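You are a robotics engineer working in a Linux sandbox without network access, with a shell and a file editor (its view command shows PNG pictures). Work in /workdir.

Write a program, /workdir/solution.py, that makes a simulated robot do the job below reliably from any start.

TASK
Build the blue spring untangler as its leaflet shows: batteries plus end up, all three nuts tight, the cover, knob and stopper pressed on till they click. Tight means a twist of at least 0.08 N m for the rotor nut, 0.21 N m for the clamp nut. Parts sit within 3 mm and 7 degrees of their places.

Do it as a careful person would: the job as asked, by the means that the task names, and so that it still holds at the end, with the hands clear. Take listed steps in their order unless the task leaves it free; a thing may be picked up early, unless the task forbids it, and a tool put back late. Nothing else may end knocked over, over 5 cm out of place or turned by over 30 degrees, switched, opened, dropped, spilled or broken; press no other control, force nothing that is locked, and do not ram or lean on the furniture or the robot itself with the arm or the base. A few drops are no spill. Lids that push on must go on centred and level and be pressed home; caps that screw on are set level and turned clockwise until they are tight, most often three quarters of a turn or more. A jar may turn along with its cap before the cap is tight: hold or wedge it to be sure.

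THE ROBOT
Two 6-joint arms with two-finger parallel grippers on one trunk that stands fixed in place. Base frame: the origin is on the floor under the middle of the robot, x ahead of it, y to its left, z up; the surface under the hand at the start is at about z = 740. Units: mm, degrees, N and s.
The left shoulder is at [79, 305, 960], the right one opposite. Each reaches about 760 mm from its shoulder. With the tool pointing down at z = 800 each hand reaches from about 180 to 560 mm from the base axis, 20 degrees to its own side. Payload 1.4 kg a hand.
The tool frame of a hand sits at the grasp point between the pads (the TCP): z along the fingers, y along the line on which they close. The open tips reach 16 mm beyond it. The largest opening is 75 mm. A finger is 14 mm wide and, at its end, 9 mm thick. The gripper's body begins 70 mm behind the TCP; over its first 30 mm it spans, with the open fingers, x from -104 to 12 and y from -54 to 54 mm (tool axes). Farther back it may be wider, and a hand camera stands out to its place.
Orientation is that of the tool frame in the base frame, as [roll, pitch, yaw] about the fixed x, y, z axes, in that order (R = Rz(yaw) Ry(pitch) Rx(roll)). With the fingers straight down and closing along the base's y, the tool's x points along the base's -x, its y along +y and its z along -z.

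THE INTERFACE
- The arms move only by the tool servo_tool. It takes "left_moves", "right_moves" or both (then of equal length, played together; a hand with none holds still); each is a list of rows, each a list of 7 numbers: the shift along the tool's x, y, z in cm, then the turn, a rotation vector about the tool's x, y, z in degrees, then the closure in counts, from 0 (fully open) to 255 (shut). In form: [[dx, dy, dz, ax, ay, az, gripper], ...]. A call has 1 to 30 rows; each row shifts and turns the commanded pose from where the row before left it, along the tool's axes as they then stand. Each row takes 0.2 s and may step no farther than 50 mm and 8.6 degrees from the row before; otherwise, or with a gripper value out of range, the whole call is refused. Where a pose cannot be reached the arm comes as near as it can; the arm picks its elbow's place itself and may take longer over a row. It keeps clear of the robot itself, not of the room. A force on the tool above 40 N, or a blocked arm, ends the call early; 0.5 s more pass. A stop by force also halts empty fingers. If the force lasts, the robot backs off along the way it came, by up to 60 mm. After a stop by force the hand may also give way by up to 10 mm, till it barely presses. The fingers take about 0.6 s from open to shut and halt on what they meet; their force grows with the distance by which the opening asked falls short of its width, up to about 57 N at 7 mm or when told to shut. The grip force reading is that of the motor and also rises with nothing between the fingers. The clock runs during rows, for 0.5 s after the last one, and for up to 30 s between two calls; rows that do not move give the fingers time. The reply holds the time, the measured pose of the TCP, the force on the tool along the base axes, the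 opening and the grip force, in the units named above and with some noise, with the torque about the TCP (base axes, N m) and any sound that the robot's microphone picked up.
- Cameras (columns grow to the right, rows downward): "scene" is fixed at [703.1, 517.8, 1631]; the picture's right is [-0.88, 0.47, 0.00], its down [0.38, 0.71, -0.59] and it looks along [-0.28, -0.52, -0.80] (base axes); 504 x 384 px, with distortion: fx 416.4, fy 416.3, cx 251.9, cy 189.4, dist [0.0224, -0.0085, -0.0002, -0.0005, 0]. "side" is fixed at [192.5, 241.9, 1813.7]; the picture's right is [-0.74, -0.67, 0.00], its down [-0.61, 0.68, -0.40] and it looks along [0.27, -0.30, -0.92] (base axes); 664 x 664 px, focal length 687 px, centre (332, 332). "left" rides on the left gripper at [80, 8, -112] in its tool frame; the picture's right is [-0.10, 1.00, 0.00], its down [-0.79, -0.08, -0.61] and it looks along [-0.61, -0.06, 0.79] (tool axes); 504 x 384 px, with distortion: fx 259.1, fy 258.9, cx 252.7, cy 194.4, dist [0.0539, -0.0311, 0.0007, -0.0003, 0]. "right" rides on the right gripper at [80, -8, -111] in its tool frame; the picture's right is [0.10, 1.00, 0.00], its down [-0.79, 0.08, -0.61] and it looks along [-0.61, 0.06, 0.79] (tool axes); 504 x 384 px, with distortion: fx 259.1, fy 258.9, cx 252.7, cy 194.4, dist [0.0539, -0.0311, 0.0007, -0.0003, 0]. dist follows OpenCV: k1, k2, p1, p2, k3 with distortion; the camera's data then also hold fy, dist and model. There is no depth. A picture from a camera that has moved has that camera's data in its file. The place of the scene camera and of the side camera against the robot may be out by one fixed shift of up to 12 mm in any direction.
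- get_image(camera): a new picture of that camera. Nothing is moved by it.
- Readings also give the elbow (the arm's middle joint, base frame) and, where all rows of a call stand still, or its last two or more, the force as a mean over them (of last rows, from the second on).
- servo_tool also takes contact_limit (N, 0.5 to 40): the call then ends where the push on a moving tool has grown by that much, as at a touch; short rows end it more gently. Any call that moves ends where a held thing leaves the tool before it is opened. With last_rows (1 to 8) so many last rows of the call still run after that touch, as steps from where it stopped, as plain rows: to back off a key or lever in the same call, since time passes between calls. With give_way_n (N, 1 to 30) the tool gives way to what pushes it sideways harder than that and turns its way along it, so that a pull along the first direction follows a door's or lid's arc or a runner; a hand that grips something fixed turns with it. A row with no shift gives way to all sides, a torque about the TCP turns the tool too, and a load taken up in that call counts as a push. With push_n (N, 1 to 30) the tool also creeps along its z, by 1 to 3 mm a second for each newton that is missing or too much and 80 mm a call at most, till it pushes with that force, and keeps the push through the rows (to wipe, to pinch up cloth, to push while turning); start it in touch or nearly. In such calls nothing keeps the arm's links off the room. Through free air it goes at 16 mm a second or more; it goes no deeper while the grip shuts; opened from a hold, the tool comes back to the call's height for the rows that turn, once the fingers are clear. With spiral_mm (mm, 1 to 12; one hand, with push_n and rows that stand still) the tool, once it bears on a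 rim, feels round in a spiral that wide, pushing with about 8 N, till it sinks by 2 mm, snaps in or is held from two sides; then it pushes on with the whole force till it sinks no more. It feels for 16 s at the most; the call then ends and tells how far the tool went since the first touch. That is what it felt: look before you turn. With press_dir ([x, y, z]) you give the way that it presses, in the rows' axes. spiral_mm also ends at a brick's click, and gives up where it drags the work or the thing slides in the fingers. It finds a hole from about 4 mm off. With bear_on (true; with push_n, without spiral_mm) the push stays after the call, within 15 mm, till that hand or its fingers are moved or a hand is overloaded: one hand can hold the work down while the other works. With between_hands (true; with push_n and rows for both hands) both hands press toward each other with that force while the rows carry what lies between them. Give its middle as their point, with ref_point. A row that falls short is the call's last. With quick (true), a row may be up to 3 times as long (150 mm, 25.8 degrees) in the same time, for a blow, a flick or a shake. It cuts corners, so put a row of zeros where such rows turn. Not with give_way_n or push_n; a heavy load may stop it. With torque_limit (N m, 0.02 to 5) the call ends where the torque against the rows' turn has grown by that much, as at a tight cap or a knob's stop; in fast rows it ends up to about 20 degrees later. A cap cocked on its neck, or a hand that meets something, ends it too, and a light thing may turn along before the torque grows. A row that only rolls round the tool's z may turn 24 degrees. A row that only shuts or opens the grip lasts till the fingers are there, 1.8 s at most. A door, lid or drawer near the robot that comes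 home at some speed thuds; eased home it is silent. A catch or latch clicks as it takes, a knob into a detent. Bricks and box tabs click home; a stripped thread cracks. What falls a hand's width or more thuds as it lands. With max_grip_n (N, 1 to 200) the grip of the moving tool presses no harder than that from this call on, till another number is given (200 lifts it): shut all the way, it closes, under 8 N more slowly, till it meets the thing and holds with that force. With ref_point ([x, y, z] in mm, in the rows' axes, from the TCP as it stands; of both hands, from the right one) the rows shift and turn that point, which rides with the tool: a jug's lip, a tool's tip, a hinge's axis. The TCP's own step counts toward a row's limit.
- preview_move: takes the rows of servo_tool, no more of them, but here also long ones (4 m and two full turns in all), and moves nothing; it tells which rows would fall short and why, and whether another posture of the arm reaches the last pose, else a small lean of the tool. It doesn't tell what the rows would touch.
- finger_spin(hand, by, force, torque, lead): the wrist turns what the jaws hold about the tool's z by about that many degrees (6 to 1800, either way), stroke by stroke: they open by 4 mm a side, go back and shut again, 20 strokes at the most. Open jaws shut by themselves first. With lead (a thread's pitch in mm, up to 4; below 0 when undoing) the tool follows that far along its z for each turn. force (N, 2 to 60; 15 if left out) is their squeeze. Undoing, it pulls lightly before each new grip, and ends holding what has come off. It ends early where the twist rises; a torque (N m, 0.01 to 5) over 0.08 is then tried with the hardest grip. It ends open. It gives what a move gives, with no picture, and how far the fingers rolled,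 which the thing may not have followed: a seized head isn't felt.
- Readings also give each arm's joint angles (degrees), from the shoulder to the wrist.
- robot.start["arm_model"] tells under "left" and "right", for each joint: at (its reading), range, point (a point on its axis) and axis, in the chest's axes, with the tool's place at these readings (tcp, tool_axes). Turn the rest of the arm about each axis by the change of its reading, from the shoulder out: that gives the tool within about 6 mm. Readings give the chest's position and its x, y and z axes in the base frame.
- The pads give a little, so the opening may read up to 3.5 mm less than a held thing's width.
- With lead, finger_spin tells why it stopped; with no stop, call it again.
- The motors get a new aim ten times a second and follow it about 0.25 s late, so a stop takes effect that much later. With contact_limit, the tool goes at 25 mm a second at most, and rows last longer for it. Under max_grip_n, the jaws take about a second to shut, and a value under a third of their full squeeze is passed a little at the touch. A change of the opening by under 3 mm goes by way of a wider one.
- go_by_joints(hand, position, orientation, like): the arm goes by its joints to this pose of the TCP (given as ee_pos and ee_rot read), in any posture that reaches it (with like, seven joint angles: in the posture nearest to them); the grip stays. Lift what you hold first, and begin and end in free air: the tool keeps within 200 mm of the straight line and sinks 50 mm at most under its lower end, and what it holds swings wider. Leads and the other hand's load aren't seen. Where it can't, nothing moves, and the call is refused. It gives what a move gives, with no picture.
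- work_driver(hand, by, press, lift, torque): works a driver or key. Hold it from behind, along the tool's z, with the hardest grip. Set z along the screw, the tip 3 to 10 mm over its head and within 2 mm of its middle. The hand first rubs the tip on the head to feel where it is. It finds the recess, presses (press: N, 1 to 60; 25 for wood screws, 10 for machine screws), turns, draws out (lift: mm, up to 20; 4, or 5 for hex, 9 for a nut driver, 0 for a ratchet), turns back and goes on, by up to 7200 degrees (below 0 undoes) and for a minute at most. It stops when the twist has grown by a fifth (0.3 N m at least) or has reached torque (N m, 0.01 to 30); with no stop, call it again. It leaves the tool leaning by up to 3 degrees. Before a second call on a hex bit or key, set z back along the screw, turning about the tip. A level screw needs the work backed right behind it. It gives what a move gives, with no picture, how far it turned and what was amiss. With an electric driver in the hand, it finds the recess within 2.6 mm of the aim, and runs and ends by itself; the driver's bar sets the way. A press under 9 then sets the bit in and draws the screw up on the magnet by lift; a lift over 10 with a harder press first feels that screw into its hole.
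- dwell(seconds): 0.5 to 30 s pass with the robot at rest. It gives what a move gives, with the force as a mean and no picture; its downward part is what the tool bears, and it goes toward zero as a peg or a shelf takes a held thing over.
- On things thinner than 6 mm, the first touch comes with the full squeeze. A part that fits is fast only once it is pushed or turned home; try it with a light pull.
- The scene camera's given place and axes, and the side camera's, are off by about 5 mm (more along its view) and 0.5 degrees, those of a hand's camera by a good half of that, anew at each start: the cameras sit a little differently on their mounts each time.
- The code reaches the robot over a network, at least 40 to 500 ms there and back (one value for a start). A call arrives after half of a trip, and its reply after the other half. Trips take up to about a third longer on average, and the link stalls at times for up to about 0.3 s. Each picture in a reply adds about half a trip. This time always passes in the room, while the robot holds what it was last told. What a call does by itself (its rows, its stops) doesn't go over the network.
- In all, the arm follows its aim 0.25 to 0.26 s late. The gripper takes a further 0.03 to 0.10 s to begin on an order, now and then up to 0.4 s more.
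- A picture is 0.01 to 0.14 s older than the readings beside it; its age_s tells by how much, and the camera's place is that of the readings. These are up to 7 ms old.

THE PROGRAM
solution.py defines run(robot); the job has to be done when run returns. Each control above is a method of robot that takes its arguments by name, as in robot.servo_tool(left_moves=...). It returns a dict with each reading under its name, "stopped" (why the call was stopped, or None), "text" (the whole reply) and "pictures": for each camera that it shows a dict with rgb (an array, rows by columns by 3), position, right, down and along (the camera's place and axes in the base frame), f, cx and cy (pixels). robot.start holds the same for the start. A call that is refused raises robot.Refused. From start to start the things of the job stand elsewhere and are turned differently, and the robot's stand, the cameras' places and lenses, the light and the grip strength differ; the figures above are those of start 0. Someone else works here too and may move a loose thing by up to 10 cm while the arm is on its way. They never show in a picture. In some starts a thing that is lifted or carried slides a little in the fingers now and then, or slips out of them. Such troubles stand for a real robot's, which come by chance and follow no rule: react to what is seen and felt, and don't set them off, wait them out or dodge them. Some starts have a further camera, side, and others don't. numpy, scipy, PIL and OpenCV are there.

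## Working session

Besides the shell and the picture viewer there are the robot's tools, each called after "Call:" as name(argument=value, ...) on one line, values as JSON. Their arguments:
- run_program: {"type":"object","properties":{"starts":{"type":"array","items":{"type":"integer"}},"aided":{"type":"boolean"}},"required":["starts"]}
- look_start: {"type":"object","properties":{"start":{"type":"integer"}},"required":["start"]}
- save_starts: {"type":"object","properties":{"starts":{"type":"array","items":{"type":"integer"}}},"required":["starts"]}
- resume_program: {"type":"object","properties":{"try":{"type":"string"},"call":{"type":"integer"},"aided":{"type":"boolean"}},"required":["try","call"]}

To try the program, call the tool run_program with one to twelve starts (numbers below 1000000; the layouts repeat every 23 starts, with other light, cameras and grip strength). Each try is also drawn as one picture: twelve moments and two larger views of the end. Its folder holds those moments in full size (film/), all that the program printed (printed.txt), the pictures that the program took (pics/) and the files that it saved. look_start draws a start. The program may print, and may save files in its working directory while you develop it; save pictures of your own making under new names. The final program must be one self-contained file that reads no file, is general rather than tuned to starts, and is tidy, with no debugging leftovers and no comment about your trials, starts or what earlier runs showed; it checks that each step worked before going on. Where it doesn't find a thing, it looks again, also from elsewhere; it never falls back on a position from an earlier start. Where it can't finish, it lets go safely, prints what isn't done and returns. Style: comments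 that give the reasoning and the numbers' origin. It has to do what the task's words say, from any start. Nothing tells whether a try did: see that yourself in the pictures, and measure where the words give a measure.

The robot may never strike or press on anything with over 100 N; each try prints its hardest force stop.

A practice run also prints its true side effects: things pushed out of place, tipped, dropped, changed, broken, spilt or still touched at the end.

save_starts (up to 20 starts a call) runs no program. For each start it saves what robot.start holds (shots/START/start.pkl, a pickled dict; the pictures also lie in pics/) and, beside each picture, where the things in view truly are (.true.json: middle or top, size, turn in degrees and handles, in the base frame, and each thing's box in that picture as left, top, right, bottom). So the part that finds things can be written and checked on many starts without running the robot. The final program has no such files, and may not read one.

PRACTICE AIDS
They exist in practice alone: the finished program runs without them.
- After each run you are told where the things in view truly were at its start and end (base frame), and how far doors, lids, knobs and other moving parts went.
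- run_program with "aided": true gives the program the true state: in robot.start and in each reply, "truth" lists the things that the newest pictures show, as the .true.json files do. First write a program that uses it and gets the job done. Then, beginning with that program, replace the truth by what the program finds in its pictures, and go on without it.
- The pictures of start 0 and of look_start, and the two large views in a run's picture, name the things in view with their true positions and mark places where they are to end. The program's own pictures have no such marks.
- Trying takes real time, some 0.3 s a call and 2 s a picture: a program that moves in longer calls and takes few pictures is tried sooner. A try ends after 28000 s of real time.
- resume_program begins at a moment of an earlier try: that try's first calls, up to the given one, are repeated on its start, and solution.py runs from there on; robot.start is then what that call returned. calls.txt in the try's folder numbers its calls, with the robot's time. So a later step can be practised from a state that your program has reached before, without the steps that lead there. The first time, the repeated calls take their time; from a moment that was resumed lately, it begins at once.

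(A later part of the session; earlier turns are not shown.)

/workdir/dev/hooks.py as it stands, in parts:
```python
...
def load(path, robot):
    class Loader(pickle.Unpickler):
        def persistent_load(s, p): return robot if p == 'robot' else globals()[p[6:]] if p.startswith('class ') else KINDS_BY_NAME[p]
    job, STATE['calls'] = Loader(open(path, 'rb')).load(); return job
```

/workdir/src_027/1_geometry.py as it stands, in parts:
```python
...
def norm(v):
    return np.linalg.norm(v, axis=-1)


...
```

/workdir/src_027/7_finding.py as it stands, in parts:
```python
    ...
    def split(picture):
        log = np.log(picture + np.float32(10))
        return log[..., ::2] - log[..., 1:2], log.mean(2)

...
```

```bash
cd /workdir && ls runs/027_start208 runs/027_start208/film && ls runs/027_start208/pics | wc -l && tail -5 runs/027_start208/calls.txt | cut -c1-250 && cat lib.py | head -80
```

```text
runs/027_start208:
calls.txt
film
film.png
pics
printed.txt
solution.py

runs/027_start208/film:
00_0s.png
01_100s.png
02_174s.png
03_374s.png
04_737s.png
05_1008s.png
06_1331s.png
07_1643s.png
08_2256s.png
09_3088s.png
10_3429s.png
11_3926s.png
768
1427 3914.0 s servo_tool
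1428 3914.9 s go_by_joints
1429 3919.4 s servo_tool
1430 3920.3 s go_by_joints
1431 3925.4 s servo_tool
import glob,json,pickle,sys
for f in sorted(glob.glob('/workdir/src/*.py')): exec(open(f).read())
np.set_printoptions(precision=1,suppress=True,linewidth=200)
def loads(path):
    out=[]
    with open(path,'rb') as f:
        while True:
            try: out.append(pickle.load(f))
            except EOFError: return out
def pictures(run):
    return sorted(glob.glob(f'/workdir/runs/{run}/pics/*.png'),key=lambda p:int(p.split('/')[-1].split('_')[0]))
def picture(path):
    d=json.load(open(path[:-4]+'.json')); d['rgb']=cv2.imread(path)[...,::-1].copy(); return d
def records(run):
    """per picture: dict(view with .place, call, hand, focus, width, q)"""
    P=[p for p in pictures(run) if not p.split('/')[-1].startswith('000')]; out={}
    for call,pic,hand,name,good,place,focus,width,q in loads(f'/workdir/runs/{run}/views.pkl'):
        out[pic]=dict(call=call,pic=pic,hand=hand,place=place,focus=focus,width=width,q=q,path=P[pic-1],good=good,name=name)
    return [out[k] for k in sorted(out)]
def viewof(r):
    v=View(picture(r['path'])); v.place=r['place']; v.T=up(740)@v.place; return v
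def lens(run,hand):
    d=picture(f'/workdir/runs/{run}/pics/000_{hand}.png'); return None
def crop(v,mesh,T,S=260,pad=8,others=None,both=True):
    uv=v.pixel(move(T,mesh.V));c=(uv.min(0)+uv.max(0))/2;r=np.ptp(uv,axis=0).max()/2+pad;k=S/2/r
    M=np.array([[-k,0,S/2+k*c[0]],[0,-k,S/2+k*c[1]]]);im=cv2.warpAffine((255*(v.rgb/255.)**.65).astype('uint8')[...,::-1].copy(),M,(S,S),flags=cv2.INTER_CUBIC);o=im.copy()
    e=Edges(v,mesh,T,others,1.5)
    for p,w in zip(v.pixel(move(T,e.P))@M[:,:2].T+M[:,2],e.sign): cv2.circle(o,tuple((p*16).astype(int)),12,(0,255,0) if w==0 else (0,0,255),-1,cv2.LINE_AA,4)
    return np.hstack([im,o]) if both else o
def sheet(ims,n):
    ims=ims+[ims[0]*0]*(-len(ims)%n);cv2.imwrite('/workdir/v/a.png',np.vstack([np.hstack(ims[i:i+n]) for i in range(0,len(ims),n)]))
LENS={'left':pose(np.c_[[-.10,1,0],[-.79,-.08,-.61],[-.61,-.06,.79]],[80,8,-112]),'right':pose(np.c_[[.10,1,0],[-.79,.08,-.61],[-.61,.06,.79]],[80,-8,-111])}
for h in LENS:
    u,_,w=np.linalg.svd(LENS[h][:3,:3]); LENS[h][:3,:3]=u@w
def state(path):
    class Loader(pickle.Unpickler):
        def persistent_load(s,p): return None if p=='robot' else globals()[p[6:]] if p.startswith('class ') else {k.name:k for k in globals().values() if isinstance(k,Kind)}[p]
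    return Loader(open(path,'rb')).load()[0]
def rebuilt(j,run,calls=None):
    """prepared views for these calls, with job j's base"""
    out=[]
    for r in records(run):
        if calls is None or r['call'] in calls:
            v=View(picture(r['path'])); v.T=j.belief.base()@r['place']; a=j.arms[r['hand']=='right']; a.q,a.width=r['q'],r['width']
            o=j.other(a); keep=o.q; o.q=j.parking(o)
            v.arm,v.q,v.call=a,r['q'],r['call']; out.append(j.prepare(v)); o.q=keep
    return out
```

View /workdir/runs/027_start208/film.png

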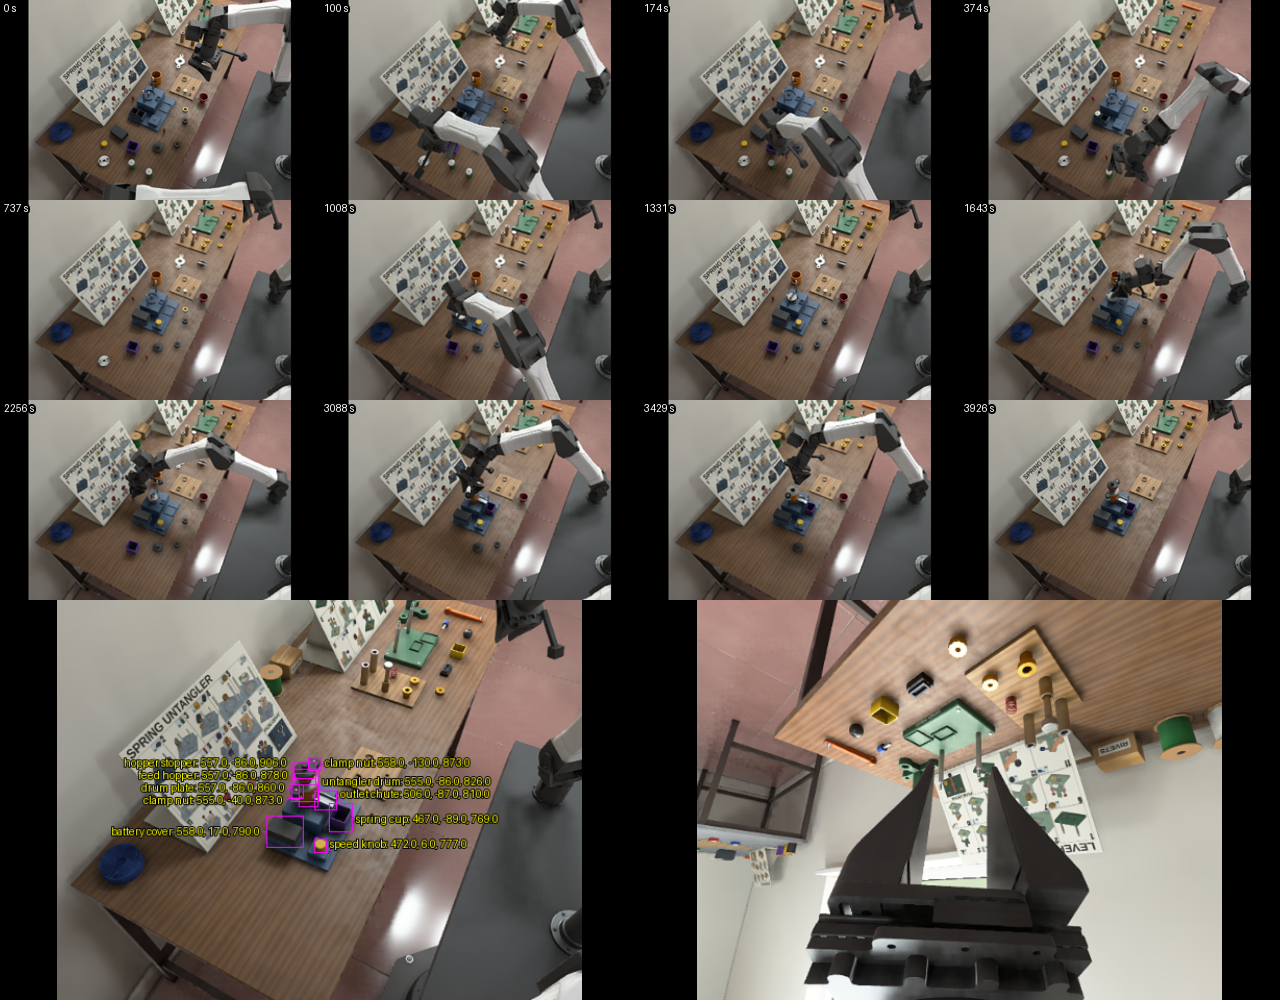

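```bash
cd /workdir && cat src/2_shapes.py
```

```text
# ---------------------------------------------------------------- meshes

class Mesh:
    """Triangles (for what hides what), edges (for what shows in a picture) and points (for what is in the way).

    A piece is (corners, triangles) or (corners, triangles, tone); tone is its brightness against the
    other pieces: 0 where that can't be told, as on bright steel, and -1 where only the outline is known.
    """

    def __init__(self, *pieces):
        first = np.cumsum([0] + [len(p[0]) for p in pieces])
        self.V = np.vstack([p[0] for p in pieces])
        F = np.vstack([p[1] + n for p, n in zip(pieces, first)])
        tone = np.concatenate([np.full(len(p[1]), p[2] if len(p) > 2 else 1.0) for p in pieces])
        N = np.cross(self.V[F[:, 1]] - self.V[F[:, 0]], self.V[F[:, 2]] - self.V[F[:, 0]])
        real = norm(N) > 1e-6
        self.F, self.N, self.tone, self.stuff = F[real], unit(N[real]), tone[real], np.zeros(real.sum(), int)
        sides = {}
        for k, (a, b, c) in enumerate(self.F.tolist()):
            for pair in ((a, b), (b, c), (c, a)):
                sides.setdefault(tuple(sorted(pair)), []).append(k)
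        E = np.array([pair + tuple(faces) for pair, faces in sides.items() if len(faces) == 2])
        bend = (self.N[E[:, 2]] * self.N[E[:, 3]]).sum(1)
        self.E, self.crease = E[bend < 0.99995], bend[bend < 0.99995] < 0.6

    def at(self, T):
        other = copy.copy(self)
        other.V, other.N = move(T, self.V), self.N @ T[:3, :3].T
        return other

    def __add__(self, other):
        both, v, f = copy.copy(self), len(self.V), len(self.F)
        for name, offset in dict(V=0, F=v, N=0, tone=0, stuff=self.stuff.max() + 1, E=[v, v, f, f]).items():
            setattr(both, name, np.concatenate([getattr(self, name), getattr(other, name) + offset]))
        both.crease = np.concatenate([self.crease, other.crease])
        return both

    def points(self, step):
        """Points on the surface about step apart; corners and edges come first, so thinning keeps them."""
        A, B = self.V[self.E[:, 0]], self.V[self.E[:, 1]]
        tri, rng = self.V[self.F], np.random.default_rng(0)
        area = norm(np.cross(tri[:, 1] - tri[:, 0], tri[:, 2] - tri[:, 0])) / 2
        e = rng.choice(len(A), int(3 * norm(B - A).sum() / step), p=norm(B - A) / norm(B - A).sum())
        f = rng.choice(len(tri), int(4 * area.sum() / step ** 2), p=area / area.sum())
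        P = np.vstack([self.V, A[e] + (B - A)[e] * rng.random((len(e), 1)),
                       np.einsum('ni,nij->nj', rng.dirichlet([1, 1, 1], len(f)), tri[f])])
        return P[np.unique(np.floor(P / step) @ [1, 1e3, 1e6], return_index=True)[1]]


def loft(rings, closed=True, tube=False):
    """Skin over rings that run anticlockwise, from the bottom up the outside."""
    m, n, F = len(rings), len(rings[0]), []
    for i in range(m if tube else m - 1):
        for j in range(n if closed else n - 1):
            a, b, c, d = i * n + j, i * n + (j + 1) % n, (i + 1) % m * n + (j + 1) % n, (i + 1) % m * n + j
            F += [(a, b, c), (a, c, d)]
    if not tube:
        for j in range(1, n - 1):
            F += [(0, j + 1, j), ((m - 1) * n, (m - 1) * n + j, (m - 1) * n + j + 1)]
    elif not closed:
        for i in range(1, m - 1):
            F += [(0, i * n, (i + 1) * n), (n - 1, (i + 2) * n - 1, (i + 1) * n - 1)]
    return np.vstack(rings).astype(float), np.array(F)


def lathe(profile, at=(0, 0), tube=False, n=32, arc=None):
    """A profile of (radius, height) turned about an upright axis."""
    a = np.radians(np.linspace(*arc, n) if arc else np.arange(n) * 360 / n)
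    rings = [np.c_[at[0] + r * np.cos(a), at[1] + r * np.sin(a), np.full(n, z)] for r, z in profile]
    return loft(rings, not arc, tube)


def block(x0, x1, y0, y1, profile, corner=0.0, tube=False):
    """A rectangle swept along a profile of (inset, height), with round corners if asked."""
    rings = []
    for inset, z in profile:
        r = max(corner - inset, 0.05) if corner else 0.0
        rings.append([(x - sx * (inset + r) + r * math.cos(a), y - sy * (inset + r) + r * math.sin(a), z)
                      for k, (x, y, sx, sy) in enumerate(((x1, y1, 1, 1), (x0, y1, -1, 1),
                                                          (x0, y0, -1, -1), (x1, y0, 1, -1)))
                      for a in (np.radians(90 * k + np.linspace(0, 90, 4)) if corner else [0.0])])
    return loft(rings, True, tube)


def box(x0, x1, y0, y1, z0, z1):
    return block(x0, x1, y0, y1, [(0, z0), (0, z1)])


def boxes(bounds):
    return Mesh(*[box(*row) for row in bounds])


def soft_box(x0, x1, y0, y1, z0, z1, radius):
    """A box whose upright and upper edges are rounded."""
    top = [(radius * (1 - math.cos(a)), z1 - radius * (1 - math.sin(a))) for a in np.radians([0, 30, 60, 90])]
    return block(x0, x1, y0, y1, [(0, z0)] + top, radius)


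def frame(x, y, a, b, z0, z1, wall):
    """A wall round a rectangle of half sides a and b, with a 1 mm lead-in."""
    return block(x - a, x + a, y - b, y + b, [(0, z0), (0, z1), (wall - 1, z1), (wall, z1 - 1), (wall, z0)], tube=True)


def rod(radius, z0, z1, at=(0, 0), n=16):
    return lathe([(radius, z0), (radius, z1 - 0.8), (radius - 0.8, z1)], at, n=n)


def ring(outer, inner, z0, z1, at=(0, 0), n=32, arc=None):
    return lathe([(outer, z0), (outer, z1), (inner + 0.6, z1), (inner, z1 - 0.6), (inner, z0)], at, True, n, arc)


def toned(tone, piece):
    return piece + (tone,)


def placed(T, piece):
    return move(T, piece[0]), piece[1]


# ---------------------------------------------------------------- the kit
# All sizes were measured by fitting these shapes to pictures of the kit. The base's frame lies on the
# table under the rotor's shaft, with x toward the leaflet; a part's frame lies in the middle of its
# underside and is turned like the base's once the part is in.

CELLS, KNOB, CUP, CHUTE, POST, SOCKET = (4.4, 102.3), (-81.5, 94.2), -90.2, -49.0, 45.0, 16.0
DECK, HOUSING, HOUSING_SIDES = 10.0, 55.9, (-59.4, 37.4, -58, 58)

BASE = Mesh(soft_box(-118, 44.7, -65.8, 132.4, 0, DECK, 1.5),
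            soft_box(*HOUSING_SIDES, DECK, HOUSING, 4.1),
            soft_box(-104.2, -58, 70.2, 119.8, DECK, 28.5, 4.9),
            toned(0, rod(2.6, 28.5, 37.9, KNOB, 12)),
            block(-32.4, 41.2, 81.5, 123.3, [(0, DECK), (0, 35.6), (4.5, 35.6), (4.5, DECK)], tube=True),
            toned(0.35, frame(*CELLS, 32.3, 16.4, DECK, 42.7, 2.6)),
            toned(0.35, box(2.9, 5.9, 89.8, 115, DECK, 42.2)),
            frame(CUP, 0, 24.7, 26.7, DECK, 14.8, 3.4),
            frame(CHUTE, 0, 8.5, 11.6, HOUSING, 63.2, 3.5),
            toned(0, rod(3.8, HOUSING, 141.9, (0, POST))),
            toned(0, rod(3.8, HOUSING, 141.9, (0, -POST))),
            toned(0, block(-3.8, 3.8, -5.4, 5.4, [(0, HOUSING), (0, 73.7), (1, 74.7)])),
            toned(0, rod(2.8, 74.7, 86.8, n=12)),
            ring(31.9, 27.3, HOUSING, 63.5, n=28, arc=(-150, 150)))

# What else stands on the bench, in the base's frame: the bench top, the stretch of it where the parts
# lie, the parts' wooden tray, and (drawn large) the twine, the spools and the next kit.
BENCH, AREA, TRAY = (-262, 300, -430, 420), (-275, 240, -415, 435), (-193, -59, -250, -106)
TRAY_TOP = 9.0
FURNITURE = Mesh(box(*TRAY, 0, TRAY_TOP + 1), lathe([(50, 0), (50, 30)], (258, 338), n=16),
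                 box(230, 320, -520, -205, 0, 90), box(-140, 110, -600, -440, 0, 130))
LEAFLET, LEAFLET_PLACE = Mesh(placed(Ry(22), box(0, 4, -215, 215, 0, 330))), shift(118, 35, 0)


class Kind:
    """A sort of part: its shape, its colour, and how it may be held and may lie.

    fold: how many turns about z leave it the same (0: all). zone: the heights between which pads find a hold.
    floor: the fingers stay above this. widths: how wide it is for each heading of the hand (degrees from the
    part's x) that finds a hold; one number if all do. rests: how it may lie besides standing; rare: how it may
    after a fall. flat: how far from its middle a flat side still gives a hold. wall: an open end is held by its
    wall, this far from the middle. bare: above this height it is bare metal.
    """

    def __init__(self, name, colour, fold, zone, floor, widths, rests, *pieces, rare=(), flat=0, wall=0, bare=99):
        self.name, self.colour, self.fold, self.zone, self.floor = name, colour, fold, zone, floor
        self.widths = widths if isinstance(widths, dict) else dict.fromkeys(range(0, 360, 10), widths)
        self.mesh, self.flat, self.wall, self.bare = Mesh(*pieces), flat, wall, bare
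        self.points = self.mesh.points(3)
        self.height, self.radius = self.mesh.V[:, 2].max(), norm(self.mesh.V[:, :2]).max()
        self.middle = np.array([0, 0, self.height / 2])
        self.rests = [self.resting(R) for R in (np.eye(4),) + rests + rare]
        self.usual = self.rests[:1 + len(rests)]

    def painted(self, T):
        """Which faces show the kind's colour; the upright faces of steel mirror the table."""
        if self.colour == 'steel':
            return self.mesh.N @ T[2, :3] > 0.5
        return self.mesh.V[self.mesh.F, 2].min(1) < self.bare

    def resting(self, R):
        """The part turned by R, with its middle over the origin and its lowest point level with that."""
        x, y, _ = move(R, self.middle)
        return shift(-x, -y, -move(R, self.mesh.V)[:, 2].min()) @ R


def oblong(across_y, across_x):
    return {0: across_y, 90: across_x, 180: across_y, 270: across_x}


SIDE, OVER = Ry(90), Ry(180)
SLOPE = shift(-0.7, 0, 13.2) @ Ry(-6.2)
CELL = Kind('battery', 'green', 0, (33, 47), 35, 25.2, (SIDE,),
            toned(0.5, lathe([(11.8, 0), (12.6, 0.8), (12.6, 37.2)])),
            rod(12.62, 37.2, 48.3, n=32), lathe([(3.2, 48.3), (3.2, 50)], n=12), rare=(OVER,), bare=37)
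DIAL = Kind('speed knob', 'yellow', 0, (3, 15.5), 3, 25.6, (SIDE,),
            lathe([(12.7, 0), (12.7, 15.8), (11.2, 17.3)]))
COVER = Kind('battery cover', 'dark', 2, (6, 26), 8, {0: 39.8, 180: 39.8}, (Rx(90),),
             box(-36.5, 36.5, -19.9, 19.9, 0, 27.3), flat=28)
SPACER = Kind('spacer', 'yellow', 0, (1, 9.5), 2, 23.6, (),
              ring(11.7, 7.2, 0, 9.9))
ROTOR = Kind('rotor', 'light', 2, (1, 8.5), 2, 45.5, (),
             toned(0, lathe([(22.75, 0), (22.75, 8.9)], n=48)), box(-4.1, 4.1, -5.4, 5.4, 8.9, 8.95),
             *[toned(0, ring(7.1, 4.4, 8.9, 15.8, (0, y), 20)) for y in (SOCKET, -SOCKET)])
ROTOR_NUT = Kind('rotor nut', 'steel', 0, (8, 17.5), 10, 17.8, (SIDE,),
                 toned(0, lathe([(6.3, 0), (6.3, 7.6)], n=20)), toned(0, ring(8.9, 2.6, 7.6, 18, n=24)), rare=(OVER,))
PEG = Kind('peg', 'red', 0, (21, 31), 20.5, 8.4, (SIDE,),
           lathe([(3.1, 0), (4.15, 1.1), (4.15, 31), (3.1, 32.1)], n=20))
BIN = Kind('cup', 'purple', 2, (16, 35), 14, oblong(46, 42), (SIDE, Rx(90)),
           block(-21, 21, -23, 23, [(0, 0), (0, 36.5), (2.9, 36.5), (2.9, 2)], 5.3, True),
           box(-18, 18, -20, 20, 0, 2), rare=(OVER,), flat=10)
DRUM = Kind('drum', 'yellow', 1, (38, 58), 38, 54, (),
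            lathe([(27, 0), (27, 59.6), (23.5, 59.6), (23.5, 0)], tube=True, n=48), box(-32, -23.5, -12.5, 12.5, 0, 7),
            toned(0, lathe([(27.05, 19.8), (27.05, 39.2), (23.45, 39.2), (23.45, 19.8)],
                           tube=True, n=9, arc=(151, 209))))
SLIDE = Kind('chute', 'steel', 1, (14, 25), 13, oblong(26.3, 44), (Rx(69), Rx(-69)),
             placed(SLOPE, box(-21.5, 21.5, -13.2, -9.8, 0, 12)), placed(SLOPE, box(-21.5, 21.5, 9.8, 13.2, 0, 12)),
             placed(SLOPE, box(-21.5, 21.5, -9.8, 9.8, 0, 1.7)), box(-4.8, 4.8, -8.1, 8.1, 0, 14),
             rare=(Ry(-32.2), Ry(44.3), OVER), wall=11.5)
PLATE = Kind('plate', 'light', 2, (1, 8.5), 2, 56, (),
             ring(28, 10, 0, 8.9, n=48), ring(11.2, 4, 0, 8.9, (0, POST), 24), ring(11.2, 4, 0, 8.9, (0, -POST), 24),
             box(-9.2, 9.2, 24, 39, 0, 8.9), box(-9.2, 9.2, -39, -24, 0, 8.9))
CLAMP_NUT = Kind('clamp nut', 'dark', 0, (5, 16.3), 4, 28, (SIDE,),
                 lathe([(9, 0), (9, 4.6)], n=24), lathe([(13.5, 4.6), (13.5, 16.7)]),
                 toned(0.3, lathe([(3.85, 16.7), (3.85, 16.75)], n=16)), rare=(OVER,))
HOPPER = Kind('hopper', 'red', 0, (32.5, 41.5), 26, 46.7, (Ry(68),),
              lathe([(8.6, 0), (9.5, 1), (9.5, 7.8), (13.4, 7.8), (13.4, 12), (12.4, 12), (23.35, 32), (23.35, 42),
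                     (20.2, 42), (20.2, 32), (6.6, 12), (6.6, 0)], tube=True, n=40), rare=(OVER,))
STOPPER = Kind('stopper', 'dark', 0, (14, 25), 11, 14.8, (),
               lathe([(19.6, 0), (19.6, 6)]), lathe([(23.5, 6), (23.5, 9)], n=48), lathe([(6.4, 9), (7.6, 25.3)], n=24))
# the box under the knob, by which the base can be pulled
HANDLE = Kind('base', None, 2, (3, 16), 3, oblong(49.6, 46.2), (), box(-23.1, 23.1, -24.8, 24.8, 0, 18.5))
HANDLE_PLACE = shift(-81.1, 95, DECK)


# ---------------------------------------------------------------- the hand
# A finger's cross sections as the hand's camera shows them: (z, front x, back x, thickness), in the tool's frame.

FINGER = ((-56, 9.7, -77, 22.8), (-35, 6.6, -44.3, 16.9), (-12, 6.9, -26.3, 7), (7, 6.2, -13.3, 4),
          (16.1, 5.9, -6.8, 2.5))
SECTIONS = np.array([[(a, 0.4, z), (a, 0.4 + t, z), (b, 0.4 + t / 2, z), (b, 0.4, z)] for z, a, b, t in FINGER])
FINGERS = [Mesh(toned(-1, loft(SECTIONS[:, ::side] * [1, side, 1]))) for side in (1, -1)]
PALM = Mesh(box(-104, 12, -56, 56, -100, -56), lathe([(32, -200), (32, -100)], (-44, 0), n=10),
            box(12, 92, -20, 20, -125, -98))
# To the touch the hand is larger than it looks. Felt out with a rod, a finger is a stair of boxes; then come
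# the body, the motor and the camera. Each is (x0, x1, y0, y1, z0, z1), a finger's with y counted from its pad.
STAIR = np.array([(-7, 7, 0, 9, 4, 16), (-31, 7, 0, 11.5, -14.5, 4), (-52, 7, 0, 17.5, -34.5, -14.5),
                  (-81, 10, 0, 25, -54, -34.5)])
BODY = np.array([(-112, 12, -56, 56, -100, -54), (-76, -12, -32, 32, -200, -100), (12, 92, -20, 20, -124, -100)])
# the forearm and the wrist, drawn large, in the frames of the elbow and the wrist's pitch
FOREARM_MESH, WRIST_MESH = Mesh(box(0, 290, -42, 42, 15, 100)), Mesh(box(-50, 50, -55, 55, -110, 40))
# The robot keeps about 12 mm from its slab; a hand that got under it could not go straight up.
SLAB = Mesh(box(100, SLAB_FRONT, -435, 435, 838, SLAB_TOP))
KEEP_OFF = Mesh(box(100, SLAB_FRONT + 12, -447, 447, TABLE, SLAB_TOP + 12))
# besides the tips, these can be lowest
HAND_CORNERS = np.vstack([[(x0, y, z1) for x0, *_, z1 in STAIR[1:] for y in (-45, 45)], boxes(BODY).V])


def fingers(width):
    return FINGERS[0].at(shift(0, width / 2, 0)) + FINGERS[1].at(shift(0, -width / 2, 0))


def hand_gap(P, width, opening):
    """How far a hand that opens from width to opening keeps from the points P (tool frame); negative inside."""
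    P, least = P[(np.abs(P - [-10, 0, -92]) < [130, 95, 140]).all(1)], 30.0
    P[:, 1] = np.abs(P[:, 1])
    for solid in np.vstack([STAIR + np.array([0, 0, width, opening, 0, 0]) / 2, BODY]):
        gaps = np.maximum(solid[::2] - P, P - solid[1::2])
        gaps = gaps[gaps.max(1) < least]
        least = (norm(np.maximum(gaps, 0)) + np.minimum(gaps.max(1), 0)).min(initial=least)
    return least
```

```bash
cd /workdir; cat dev/hooks.py; ls runs/023_start186
```

```text
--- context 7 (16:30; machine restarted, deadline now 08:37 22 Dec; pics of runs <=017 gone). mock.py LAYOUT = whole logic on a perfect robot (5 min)


# ================================================================ development only
import pickle, time, os, traceback, sys
np.set_printoptions(precision=1, suppress=True, linewidth=200)
LOG = open('log.txt', 'a', buffering=1)
STATE = dict(calls=0, pics=0, job=None, t=0, depth=0, truth={})
def log(*a): print(f"{STATE['calls']:4d} {STATE['t']:5.0f}s" + ' ' * STATE['depth'], *a, file=LOG)
_init = Setback.__init__
def setback_init(self, *a): _init(self, *a); log('SETBACK', *a)
Setback.__init__ = setback_init
def six(x): return np.r_[x[:3], np.degrees(x[3:])]
def where(T): return f"{T[:3, 3]} lean {lean(T):.1f} yaw {bearing(T[:, 0]):.1f}"
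class Late(BaseException): pass
class Spy:
    def __init__(s, robot): s.r, s.start, s.Refused = robot, robot.start, robot.Refused
    def __getattr__(s, name):
        def call(**k):
            try: r = getattr(s.r, name)(**k)
            except s.r.Refused as e:
                log('REFUSED', name, e); raise
            STATE['calls'] += 1; STATE['t'] = r.get('time_s', STATE['t']); STATE['pics'] += name == 'get_image'
            if name == 'get_image': STATE['seen'] = r.get('truth')
            keys = set(k for k in r)
            extra = [l for l in r['text'].split('\n') if l.split(':')[0] not in keys and l.strip() and name != 'get_image']
            if extra or r.get('stopped'): log('  text:', r.get('stopped'), extra)
            if STATE['t'] > STATE.get('limit', 1e9): raise Late('time limit')
            for k2 in r:
                if k2 not in s.start and 'mean' not in k2 and 'stops so far' not in k2 and k2 not in ('truth', 'taken') and 'allow' not in k2: log('  key:', k2, r[k2])
            return r
        return call
def overlay(view, mesh, T, others, name, k=3):
    uv = view.pixel(move(T, mesh.V)); lo = np.clip(uv.min(0) - 25, 0, view.size - 30).astype(int); hi = np.clip(uv.max(0) + 25, lo + 30, view.size).astype(int)
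    k = int(np.clip(520 // (hi - lo).max(), 1, 5))
    im = cv2.resize((255 * (view.rgb[lo[1]:hi[1], lo[0]:hi[0]] / 255.) ** .7).astype('uint8'), None, fx=k, fy=k, interpolation=cv2.INTER_CUBIC)[..., ::-1].copy()
    e = Edges(view, mesh, T, others, 2.5)
    for (u, v), o in zip(view.pixel(move(T, e.P)) - lo, e.sign == 0): cv2.circle(im, (int(((u + .5) * k - .5) * 16), int(((v + .5) * k - .5) * 16)), 11, (0, 255, 0) if o else (0, 0, 255), -1, cv2.LINE_AA, 4)
    os.makedirs('fits', exist_ok=True); cv2.imwrite(f'fits/{name}.jpg', im[::-1, ::-1], [cv2.IMWRITE_JPEG_QUALITY, 92])
_observe = Workshop.observe
def observe(self, view, mesh, anchor, others, *a, **k):
    before = (view.arm.camera(view.q).inv() @ anchor()); sd = six(np.sqrt(np.diag(self.belief.doubt(before)))); scene = Scene(union(others).at(inv(view.arm.camera(view.q).T)))
    fit = _observe(self, view, mesh, anchor, others, *a, **k)
    name = 'base' if len(mesh.V) > 600 else 'fingers' if mesh.tone[0] < 0 else 'part'
    if fit.count:
        log(f"  {view.arm.hand[0]} {name} {'ok ' if fit.good else 'BAD'} sh {fit.share:.2f} pr {fit.proof:.2f} n {fit.count} d {norm(fit.T[:3, 3]):.0f} dx {six(untwist(inv(before.T) @ fit.T))} sd {sd}" + (f" -> {where(self.placed())}" + told(self, self.focus) if name == 'part' else ''))
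        if name == 'part' or not fit.good or STATE['pics'] < 10: overlay(view, mesh, fit.T, scene, f"{STATE['calls']:04d}_{name}")
    if name != 'fingers':
        with open('views.pkl', 'ab') as f: pickle.dump((STATE['calls'], STATE['pics'], view.arm.hand, name, fit.good, inv(self.belief.base()) @ view.T, self.focus and (self.focus.kind.name, self.focus.T, bool(self.holder)), view.arm.width, view.q), f)
    return fit
Workshop.observe = observe
def traced(cls, name, after=None):
    f = getattr(cls, name)
    def g(self, *a, **k):
        d = [x.kind.name if hasattr(x, 'kind') else x.hand if isinstance(x, Arm) else round(float(x), 1) if np.isscalar(x) and not isinstance(x, str) else '' for x in a]
        if not after: log(name, *d)
        STATE['depth'] += 1
        try: r = f(self, *a, **k)
        finally: STATE['depth'] -= 1
        if after: log(name, *d, after(self, r, *a))
        return r
    setattr(cls, name, g)
def carry_text(c):
    if c is None: return 'NONE'
    T = c.start @ c.G; U = c.end @ c.G; f = lambda T: f"{bearing(-T[:3, 0]):.0f}/{math.degrees(math.asin(-T[2, 0])):.0f}"
    return f"{c.arm.hand} cost {c.cost:.0f} {f(T)}>{f(U)} open {c.opening:.0f}/{c.release:.0f} tcp {c.G[:3, 3]}"
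for n in ('inspect', 'take', 'insert', 'align', 'press', 'let_go', 'watch', 'calibrate', 'screw', 'survey', 'recover', 'set_down', 'check', 'search', 'do', 'confirm', 'shift_aside', 'put_away', 'lower', 'find_in_seat', 'clear_away', 'pull_base', 'finish'):
    if hasattr(Job, n): traced(Job, n)
traced(Job, 'plan', lambda s, r, *a: f"{r[0].kind.name} {carry_text(r[1])} final {r[2]} cpu {time.process_time():.0f}")
for n in ('bear',): traced(Job, n, lambda s, r, *a: f"{where(s.placed())} w {s.holder.width} F {s.holder.reply[s.holder.hand + '_wrist_force']}")
traced(Job, 'travel', lambda s, r, arm, q, *a: f"{q} miss {arm.miss(q):.1f}")
traced(Job, 'park', lambda *a: '')
traced(Job, 'hauling', lambda s, r, way: f"{way} {carry_text(r)}")
_pull = Arm.pull
def pull(s, way):
    send = s.send; start = s.tool().T
    def logged(*a, **k):
        send(*a, **k); log(f"  pull {(s.tool().T - start)[:3, 3]} F {s.reply[s.hand + '_wrist_force']} w {s.width}")
    s.send = logged
    try: _pull(s, way)
    finally: del s.send
Arm.pull = pull
_shift_aside = Job.shift_aside
def shift_aside(s, part, carry): log('  aside', carry_text(carry), carry and (inv(s.belief.base()) @ carry.end)[:3, 3]); return _shift_aside(s, part, carry)
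Job.shift_aside = shift_aside
_grip = Arm.grip
def grip(s, opening, squeeze=200, then=()):
    _grip(s, opening, squeeze, then)
    if not len(then): log(f"grip {opening:.0f} w {s.width} force {s.reply[s.hand + '_grasp_force']}")
Arm.grip = grip
_settle = Arm.settle
def settle(self, q, *a, **k):
    c = STATE['calls']; _settle(self, q, *a, **k); log(f"  settle calls {STATE['calls'] - c} miss {self.miss(q):.1f} sag {np.round(self.sag * 10)}")
Arm.settle = settle
KN = {'battery cell': CELL, 'beater peg': PEG, 'spacer ring': SPACER, 'beater rotor': ROTOR, 'untangler drum': DRUM, 'outlet chute': SLIDE, 'spring cup': BIN, 'drum plate': PLATE, 'feed hopper': HOPPER, 'battery cover': COVER, 'speed knob': DIAL, 'rotor nut': ROTOR_NUT, 'clamp nut': CLAMP_NUT}
KINDS_BY_NAME = {k.name: k for k in (*KN.values(), STOPPER, HANDLE)}
def true_pose(t):
    k = KN[t['name']]; R = Rz(t['yaw'] + (0 if k is CLAMP_NUT else 90))
    if t['tilt'] > 10: return shift(*t['centre'][:2], 740) @ R @ k.rests[1]
    return shift(*t['centre'][:2], t['foot_top_z'][0]) @ R
def true_base(B): return shift(535.4 if B[0, 3] < 560 else 585.4, round((B[1, 3] - 54.5) / 50) * 50 + 54.5, 740)
def told(job, part):
    seen = [t for t in STATE.get('seen') or [] if KN.get(t['name']) is part.kind]
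    if not seen: return ''
    TB = job.room @ inv(true_base(job.world(job.room))); t = min(seen, key=lambda t: norm(move(TB, t['centre']) - part.middle()))
    return f" | err {part.middle() - move(TB, t['centre'])} true tilt {t['tilt']} yaw {wrap(t['yaw'] + 90):.0f}"
_prepare = Finder.prepare
def prepare(self, v):
    with open('survey.pkl', 'ab') as f: pickle.dump((STATE['pics'], v.arm.hand, inv(self.belief.base()) @ v.T, v.arm.tool().T, v.T, self.belief.base()), f)
    return _prepare(self, v)
Finder.prepare = prepare
_prove = Finder.prove
def prove(self, *a):
    score, part = _prove(self, *a)
    if score > .42: log(f'  prove {part.kind.name} {score:.2f} {where(part.T)}' + told(self, part))
    return score, part
Finder.prove = prove
_proven = Wrench.proven
def proven(self, twists):
    x = _proven(twists)
    if x > 1.15 * self.step.torque or len(twists) == 17: log('  twists', round(x, 3), *twists, 'grip', self.arm.reply[self.arm.hand + '_grasp_force'])
    return x
Wrench.proven = proven
traced(Wrench, 'measure', lambda s, r: f"height {s.height:.2f} thread {s.step.thread:.2f} base {bearing(s.shop.room[:, 0]):.1f}")
traced(Wrench, 'run_down'); traced(Wrench, 'tighten')
traced(Job, 'swing', lambda s, r, st: f"{r[0].hand} {r[3][0]}>{r[3][-1]} open {r[2]} tilt {-math.degrees(math.asin(r[1][2, 0])):.0f} cpu {time.process_time():.0f}")
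def felt(self, arm, seat):
    r, h = arm.reply, arm.hand; lag = backward(arm.side, arm.aim) - arm.q; x = untwist(arm.aim @ inv(forward(arm.side, arm.q)))
    log(f"  felt w {arm.width} grip {r[h + '_grasp_force']} F {r[h + '_wrist_force']} tq {r[h + '_ft_torque']} lag {np.round(lag * 100).astype(int)} turn {math.degrees(x[5]):.2f} at {bearing(arm.tool().T[:, 1]) - 90:.1f} z {self.height(seat):.1f}")
Job.felt = felt
class Saver(pickle.Pickler):
    def persistent_id(s, o):
        if isinstance(o, Spy): return 'robot'
        if isinstance(o, Kind): return o.name
        if isinstance(o, type) and o.__name__ in globals() and globals()[o.__name__] is o and o.__module__ == Job.__module__: return 'class ' + o.__name__
def save(job, tag):
    with open(f"state_{STATE['calls']:04d}_{tag}.pkl", 'wb') as f: Saver(f).dump((job, STATE['calls']))
def load(path, robot):
    class Loader(pickle.Unpickler):
        def persistent_load(s, p): return robot if p == 'robot' else globals()[p[6:]] if p.startswith('class ') else KINDS_BY_NAME[p]
    job, STATE['calls'] = Loader(open(path, 'rb')).load(); return job
calls.txt
film
film.png
fits
log.txt
pics
printed.txt
solution.py
state_0030_battery.pkl
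state_0070_battery.pkl
state_0116_speed_knob.pkl
state_0151_battery_cover.pkl
state_0246_spacer.pkl
state_0289_rotor.pkl
state_0351_rotor_nut.pkl
state_0579_peg.pkl
state_0621_peg.pkl
state_0662_cup.pkl
state_0697_drum.pkl
state_0853_chute.pkl
state_0893_plate.pkl
state_0935_clamp_nut.pkl
state_1044_clamp_nut.pkl
state_1253_hopper.pkl
state_1292_stopper.pkl
state_1333_end.pkl
survey.pkl
views.pkl
```

```bash
cd /workdir && grep -n "class Step" -A42 src/6_workshop.py | head -90; grep -n "Step(" src/*.py; for r in runs/023_start18*; do grep -h "prove drum" $r/log.txt | head -2; done
```

```text
src/5_planner.py:37:    rotor, plate = Step(ROTOR, 0, 0, HOUSING + 9.9, 8.9), Step(PLATE, 0, 0, HOUSING + 59.6, 26.4)
src/5_planner.py:38:    hopper = Step(HOPPER, 0, 0, HOUSING + 60.7, 7.8, plate)
src/5_planner.py:39:    return [*[Step(CELL, CELLS[0] + x, CELLS[1], DECK, 32.7) for x in (16, -16)],
src/5_planner.py:40:            Step(DIAL, *KNOB, 29, 8.9, click=True),
src/5_planner.py:41:            Step(COVER, *CELLS, 35.6, 7.1, click=True),
src/5_planner.py:42:            Step(SPACER, 0, 0, HOUSING, 18.8),
src/5_planner.py:44:            Step(ROTOR_NUT, 0, 0, HOUSING + 18.8, 12.1, pitch=1, torque=0.08),
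src/5_planner.py:45:            *[Step(PEG, 0, y, HOUSING + 18.8, 6.9, rotor) for y in (SOCKET, -SOCKET)],
src/5_planner.py:46:            Step(BIN, CUP, 0, DECK + 1, 3.8),
src/5_planner.py:47:            Step(DRUM, 0, 0, HOUSING, 18.8),
src/5_planner.py:48:            Step(SLIDE, CHUTE, 0, HOUSING, 7.3, beside=-4),
src/5_planner.py:50:            *[Step(CLAMP_NUT, 0, y, HOUSING + 68.5, 17.5, pitch=1.25, torque=0.21) for y in (POST, -POST)],
src/5_planner.py:52:            Step(STOPPER, 0, 0, HOUSING + 96.7, 6, hopper, click=True)]
  21    99s     prove drum 0.88 [ -68.6 -343.1    3.2] lean 0.3 yaw -120.6 | err [-0.2 -8.5  3. ] true tilt 0 yaw -120
 584  1584s     prove drum 0.86 [ -69.3 -343.     2.9] lean 1.0 yaw -119.3 | err [-2.2 -8.5  2.7] true tilt 0 yaw -120
  24   104s     prove drum 0.83 [ 176.8 -282.1   -1.1] lean 0.5 yaw 17.7 | err [ 3.  -1.7 -1.3] true tilt 0 yaw 18
 701  1883s     prove drum 0.83 [ 178.2 -282.    -2. ] lean 0.7 yaw 17.9 | err [ 3.  -2.4 -2.2] true tilt 0 yaw 18
```

```bash
cd /workdir && cat > ends27.txt <<'EOF'
207 cell 523 -44 775 -46;peg 533 -161 831 0;cell 557 -44 775 0;peg 534 -129 831 0;spacer 534 -146 801 0;rotor 534 -145 814 90;drum 532 -144 826 -90;chute 484 -145 810 -90;cup 444 -145 769 -91;plate 534 -145 860 89;hopper 534 -145 878 0;cover 540 -44 790 -91;knob 454 -51 777 0;rnut 534 -146 824 0;cnut 534 -101 873 0;cnut 534 -191 873 0
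208 cell 574 18 775 0;peg 556 -102 831 0;cell 541 16 775 0;peg 555 -70 831 0;spacer 556 -85 801 0;rotor 556 -86 814 -88;drum 555 -86 826 -88;chute 506 -87 810 -88;cup 467 -89 769 -88;plate 557 -86 860 -88;hopper 557 -86 878 0;cover 558 17 790 -88;knob 472 6 777 0;cnut 558 -130 873 0;cnut 555 -40 873 0;stopper 557 -86 906 0
210 cell 525 126 775 0;peg 508 38 831 0;cell 492 125 775 0;peg 509 7 831 0;spacer 509 23 801 0;rotor 509 23 814 93;drum 507 24 826 -87;chute 459 21 810 -87;cup 420 18 769 -88;plate 509 23 860 -88;hopper 509 23 878 0;cover 509 125 790 -87;knob 424 113 777 0;cnut 511 -22 873 0;cnut 507 68 873 0;stopper 509 23 906 0
212 cell 606 157 775 0;peg 584 39 831 0;cell 573 156 775 0;peg 584 71 831 0;spacer 584 55 801 0;rotor 585 55 814 -90;drum 584 55 826 -91;chute 534 55 810 -90;cup 494 56 769 90;plate 584 54 860 -90;hopper 584 54 878 0;cover 590 157 790 -91;knob 504 149 777 0;rnut 584 55 824 0;cnut 584 10 873 0;cnut 585 100 873 0
215 cell 523 57 775 0;peg 535 -61 831 0;cell 556 57 775 0;peg 534 -29 831 0;rotor 534 -46 814 90;drum 533 -47 826 -90;chute 484 -46 810 -90;cup 445 -46 769 -90;plate 534 -46 860 90;hopper 534 -46 878 0;cover 540 57 790 -90;knob 454 49 777 0;rnut 534 -45 824 0;cnut 534 -90 873 0;cnut 534 0 873 0;stopper 534 -46 906 0
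217 cell 556 6 775 0;peg 534 -112 831 0;cell 523 7 775 0;peg 534 -80 831 0;spacer 534 -96 801 0;rotor 534 -96 814 -90;drum 533 -96 826 -90;chute 484 -95 810 -90;cup 445 -95 769 -91;plate 535 -95 860 90;hopper 534 -95 878 0;cover 540 7 790 90;knob 454 -1 777 0;rnut 534 -95 824 0;cnut 534 -140 873 0;cnut 535 -50 873 0
219 cell 555 357 775 0;peg 533 271 831 0;cell 522 357 775 0;peg 533 239 831 0;spacer 533 255 801 0;rotor 533 255 814 90;drum 531 254 826 -90;chute 483 255 810 -90;cup 443 255 769 -90;plate 534 255 860 89;hopper 534 255 878 0;cover 539 357 790 89;knob 453 349 777 0;rnut 534 255 824 0;cnut 534 300 873 0;cnut 534 210 873 0
221 cell 557 356 775 0;peg 534 271 831 0;cell 523 357 775 0;peg 534 239 831 0;spacer 534 255 801 0;rotor 534 255 814 90;drum 531 255 826 -89;chute 484 255 810 -89;cup 445 255 769 -89;plate 535 255 860 89;hopper 535 256 878 0;cover 540 357 790 -90;knob 454 349 777 0;rnut 535 255 824 0;cnut 535 300 873 0;cnut 535 210 873 0
224 peg 584 -80 831 0;cell 606 6 775 0;peg 584 -112 831 0;spacer 583 -95 801 0;rotor 585 -96 814 90;drum 583 -95 826 -91;chute 534 -96 810 -90;cup 495 -95 769 89;plate 584 -95 860 90;hopper 584 -96 878 0;cover 590 7 790 -90;knob 504 -1 777 0;rnut 584 -95 824 0;cnut 585 -50 873 0;cnut 584 -140 873 0;stopper 584 -96 906 0
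227 cell 556 156 775 0;peg 534 70 831 0;cell 523 157 775 0;peg 534 39 831 0;spacer 534 55 801 0;rotor 534 55 814 -90;drum 532 55 826 -90;chute 484 55 810 -90;cup 444 55 769 -89;plate 534 55 860 -90;hopper 534 55 878 0;cover 540 157 790 91;knob 454 149 777 0;rnut 534 55 824 0;cnut 534 10 873 0;cnut 534 100 873 0
EOF
cat > ends.py <<'EOF'
import numpy as np, sys
# places in the base's frame (x, y) and true end heights
P=dict(cell=[(-11.5,102),(22,102)],peg=[(0,16),(0,-16)],spacer=[(0,0)],rotor=[(0,0)],drum=[(-2.5,0)],chute=[(-50,0)],cup=[(-90,0)],plate=[(0,0)],hopper=[(0,0)],cover=[(5.5,102)],knob=[(-80.3,94)],rnut=[(0,0)],cnut=[(0,45),(0,-45)],stopper=[(0,0)])
Z=dict(cell=775,knob=777,cover=790,spacer=801,rotor=814,rnut=824,peg=831,cup=769,drum=826,chute=810,plate=860,cnut=873,hopper=878,stopper=906)
for line in open(sys.argv[1]):
    s,rest=line.split(' ',1); T=[(t.split()[0],*map(float,t.split()[1:])) for t in rest.split(';')]
    n=sorted([np.array(t[1:3]) for t in T if t[0]=='cnut'],key=lambda p:p[1]); o=(n[0]+n[1])/2; k=np.array([t[1:3] for t in T if t[0]=='knob'][0])
    a=(np.arctan2(*(n[1]-n[0])[::-1])-np.pi/2+np.arctan2(*(k-o)[::-1])-np.arctan2(94,-80.3))/2; R=np.array([[np.cos(a),np.sin(a)],[-np.sin(a),np.cos(a)]])
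    e=[(min(np.linalg.norm(R@(np.array(t[1:3])-o)-p) for p in P[t[0]]),t[0]) for t in T]
    dz=max(abs(t[3]-Z[t[0]]) for t in T)
    dy=max((abs((t[4]+90-np.degrees(a)+(180 if t[0] in('drum','chute') else 90))%(360 if t[0] in('drum','chute') else 180)-(180 if t[0] in('drum','chute') else 90)),t[0]) for t in T if t[0] in('rotor','drum','chute','cup','plate','cover'))
    miss=[k for k in P if sum(t[0]==k for t in T)<len(P[k])]
    print(s,f'base {o} yaw {np.degrees(a):.1f} worst xy {max(e)[0]:.1f} {max(e)[1]}  worst z {dz}  worst turn {dy[0]:.1f} {dy[1]}  unlisted {miss}')
EOF
python3 ends.py ends27.txt
```

```text
207 base [ 534. -146.] yaw -0.2 worst xy 2.1 drum  worst z 0.0  worst turn 0.8 plate  unlisted ['stopper']
208 base [556.5 -85. ] yaw 2.1 worst xy 1.5 peg  worst z 0.0  worst turn 0.1 rotor  unlisted ['rnut']
210 base [509.  23.] yaw 2.7 worst xy 1.2 drum  worst z 0.0  worst turn 0.7 plate  unlisted ['rnut']
212 base [584.5  55. ] yaw -0.3 worst xy 2.0 drum  worst z 0.0  worst turn 0.7 drum  unlisted ['stopper']
215 base [534. -45.] yaw -0.1 worst xy 2.5 drum  worst z 0.0  worst turn 0.1 rotor  unlisted ['spacer']
217 base [534.5 -95. ] yaw -0.3 worst xy 1.4 drum  worst z 0.0  worst turn 0.7 cup  unlisted ['stopper']
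219 base [534. 255.] yaw 0.1 worst xy 1.1 drum  worst z 0.0  worst turn 1.1 plate  unlisted ['stopper']
221 base [535. 255.] yaw 0.1 worst xy 1.5 drum  worst z 0.0  worst turn 1.1 plate  unlisted ['stopper']
224 base [584.5 -95. ] yaw -0.3 worst xy 1.5 spacer  worst z 0.0  worst turn 0.7 drum  unlisted ['cell']
227 base [534.  55.] yaw -0.1 worst xy 1.0 peg  worst z 0.0  worst turn 1.1 cover  unlisted ['stopper']
```

```bash
cd /workdir && python3 - <<'EOF'
import json,glob
f=sorted(glob.glob('shots/0/pics/*.true.json'))
print(f)
d=json.load(open(f[0])) 
for ff in f:
    d=json.load(open(ff))
    T=d if isinstance(d,list) else d.get('things',d)
    for t in T:
        if 'drum' in t['name'] : print(t)
EOF
for r in runs/023_start1[89]* runs/022_start17*; do echo $r; awk '/ do drum| do$/{f=1} f' $r/log.txt | grep -n "true tilt" | head -0; grep -n "part ok" $r/log.txt | wc -l; done | head -8
```

```text
['shots/0/pics/000_left.true.json', 'shots/0/pics/000_right.true.json', 'shots/0/pics/000_scene.true.json', 'shots/0/pics/000_side.true.json']
{'name': 'untangler drum', 'centre': [467.0, -480.0, 770.0], 'size': [54.0, 58.0, 60.0], 'yaw': 150.0, 'tilt': 0, 'foot_top_z': [740.0, 800.0]}
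{'name': 'drum plate', 'centre': [555.0, -278.0, 744.0], 'size': [112.0, 56.0, 9.0], 'yaw': -2.0, 'tilt': 0, 'foot_top_z': [740.0, 749.0]}
{'name': 'untangler drum', 'centre': [467.0, -480.0, 770.0], 'size': [54.0, 58.0, 60.0], 'yaw': 150.0, 'tilt': 0, 'foot_top_z': [740.0, 800.0], 'box': [71, 154, 129, 203]}
{'name': 'drum plate', 'centre': [555.0, -278.0, 744.0], 'size': [112.0, 56.0, 9.0], 'yaw': -2.0, 'tilt': 0, 'foot_top_z': [740.0, 749.0], 'box': [211, 194, 241, 241]}
{'name': 'untangler drum', 'centre': [467.0, -480.0, 770.0], 'size': [54.0, 58.0, 60.0], 'yaw': 150.0, 'tilt': 0, 'foot_top_z': [740.0, 800.0], 'box': [160, 84, 182, 112]}
{'name': 'drum plate', 'centre': [555.0, -278.0, 744.0], 'size': [112.0, 56.0, 9.0], 'yaw': -2.0, 'tilt': 0, 'foot_top_z': [740.0, 749.0], 'box': [150, 149, 189, 167]}
{'name': 'untangler drum', 'centre': [467.0, -480.0, 770.0], 'size': [54.0, 58.0, 60.0], 'yaw': 150.0, 'tilt': 0, 'foot_top_z': [740.0, 800.0], 'box': [468, 171, 484, 200]}
{'name': 'drum plate', 'centre': [555.0, -278.0, 744.0], 'size': [112.0, 56.0, 9.0], 'yaw': -2.0, 'tilt': 0, 'foot_top_z': [740.0, 749.0], 'box': [353, 223, 403, 267]}
runs/023_start184
237
runs/023_start186
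280
runs/023_start191
253
runs/023_start193
70
```

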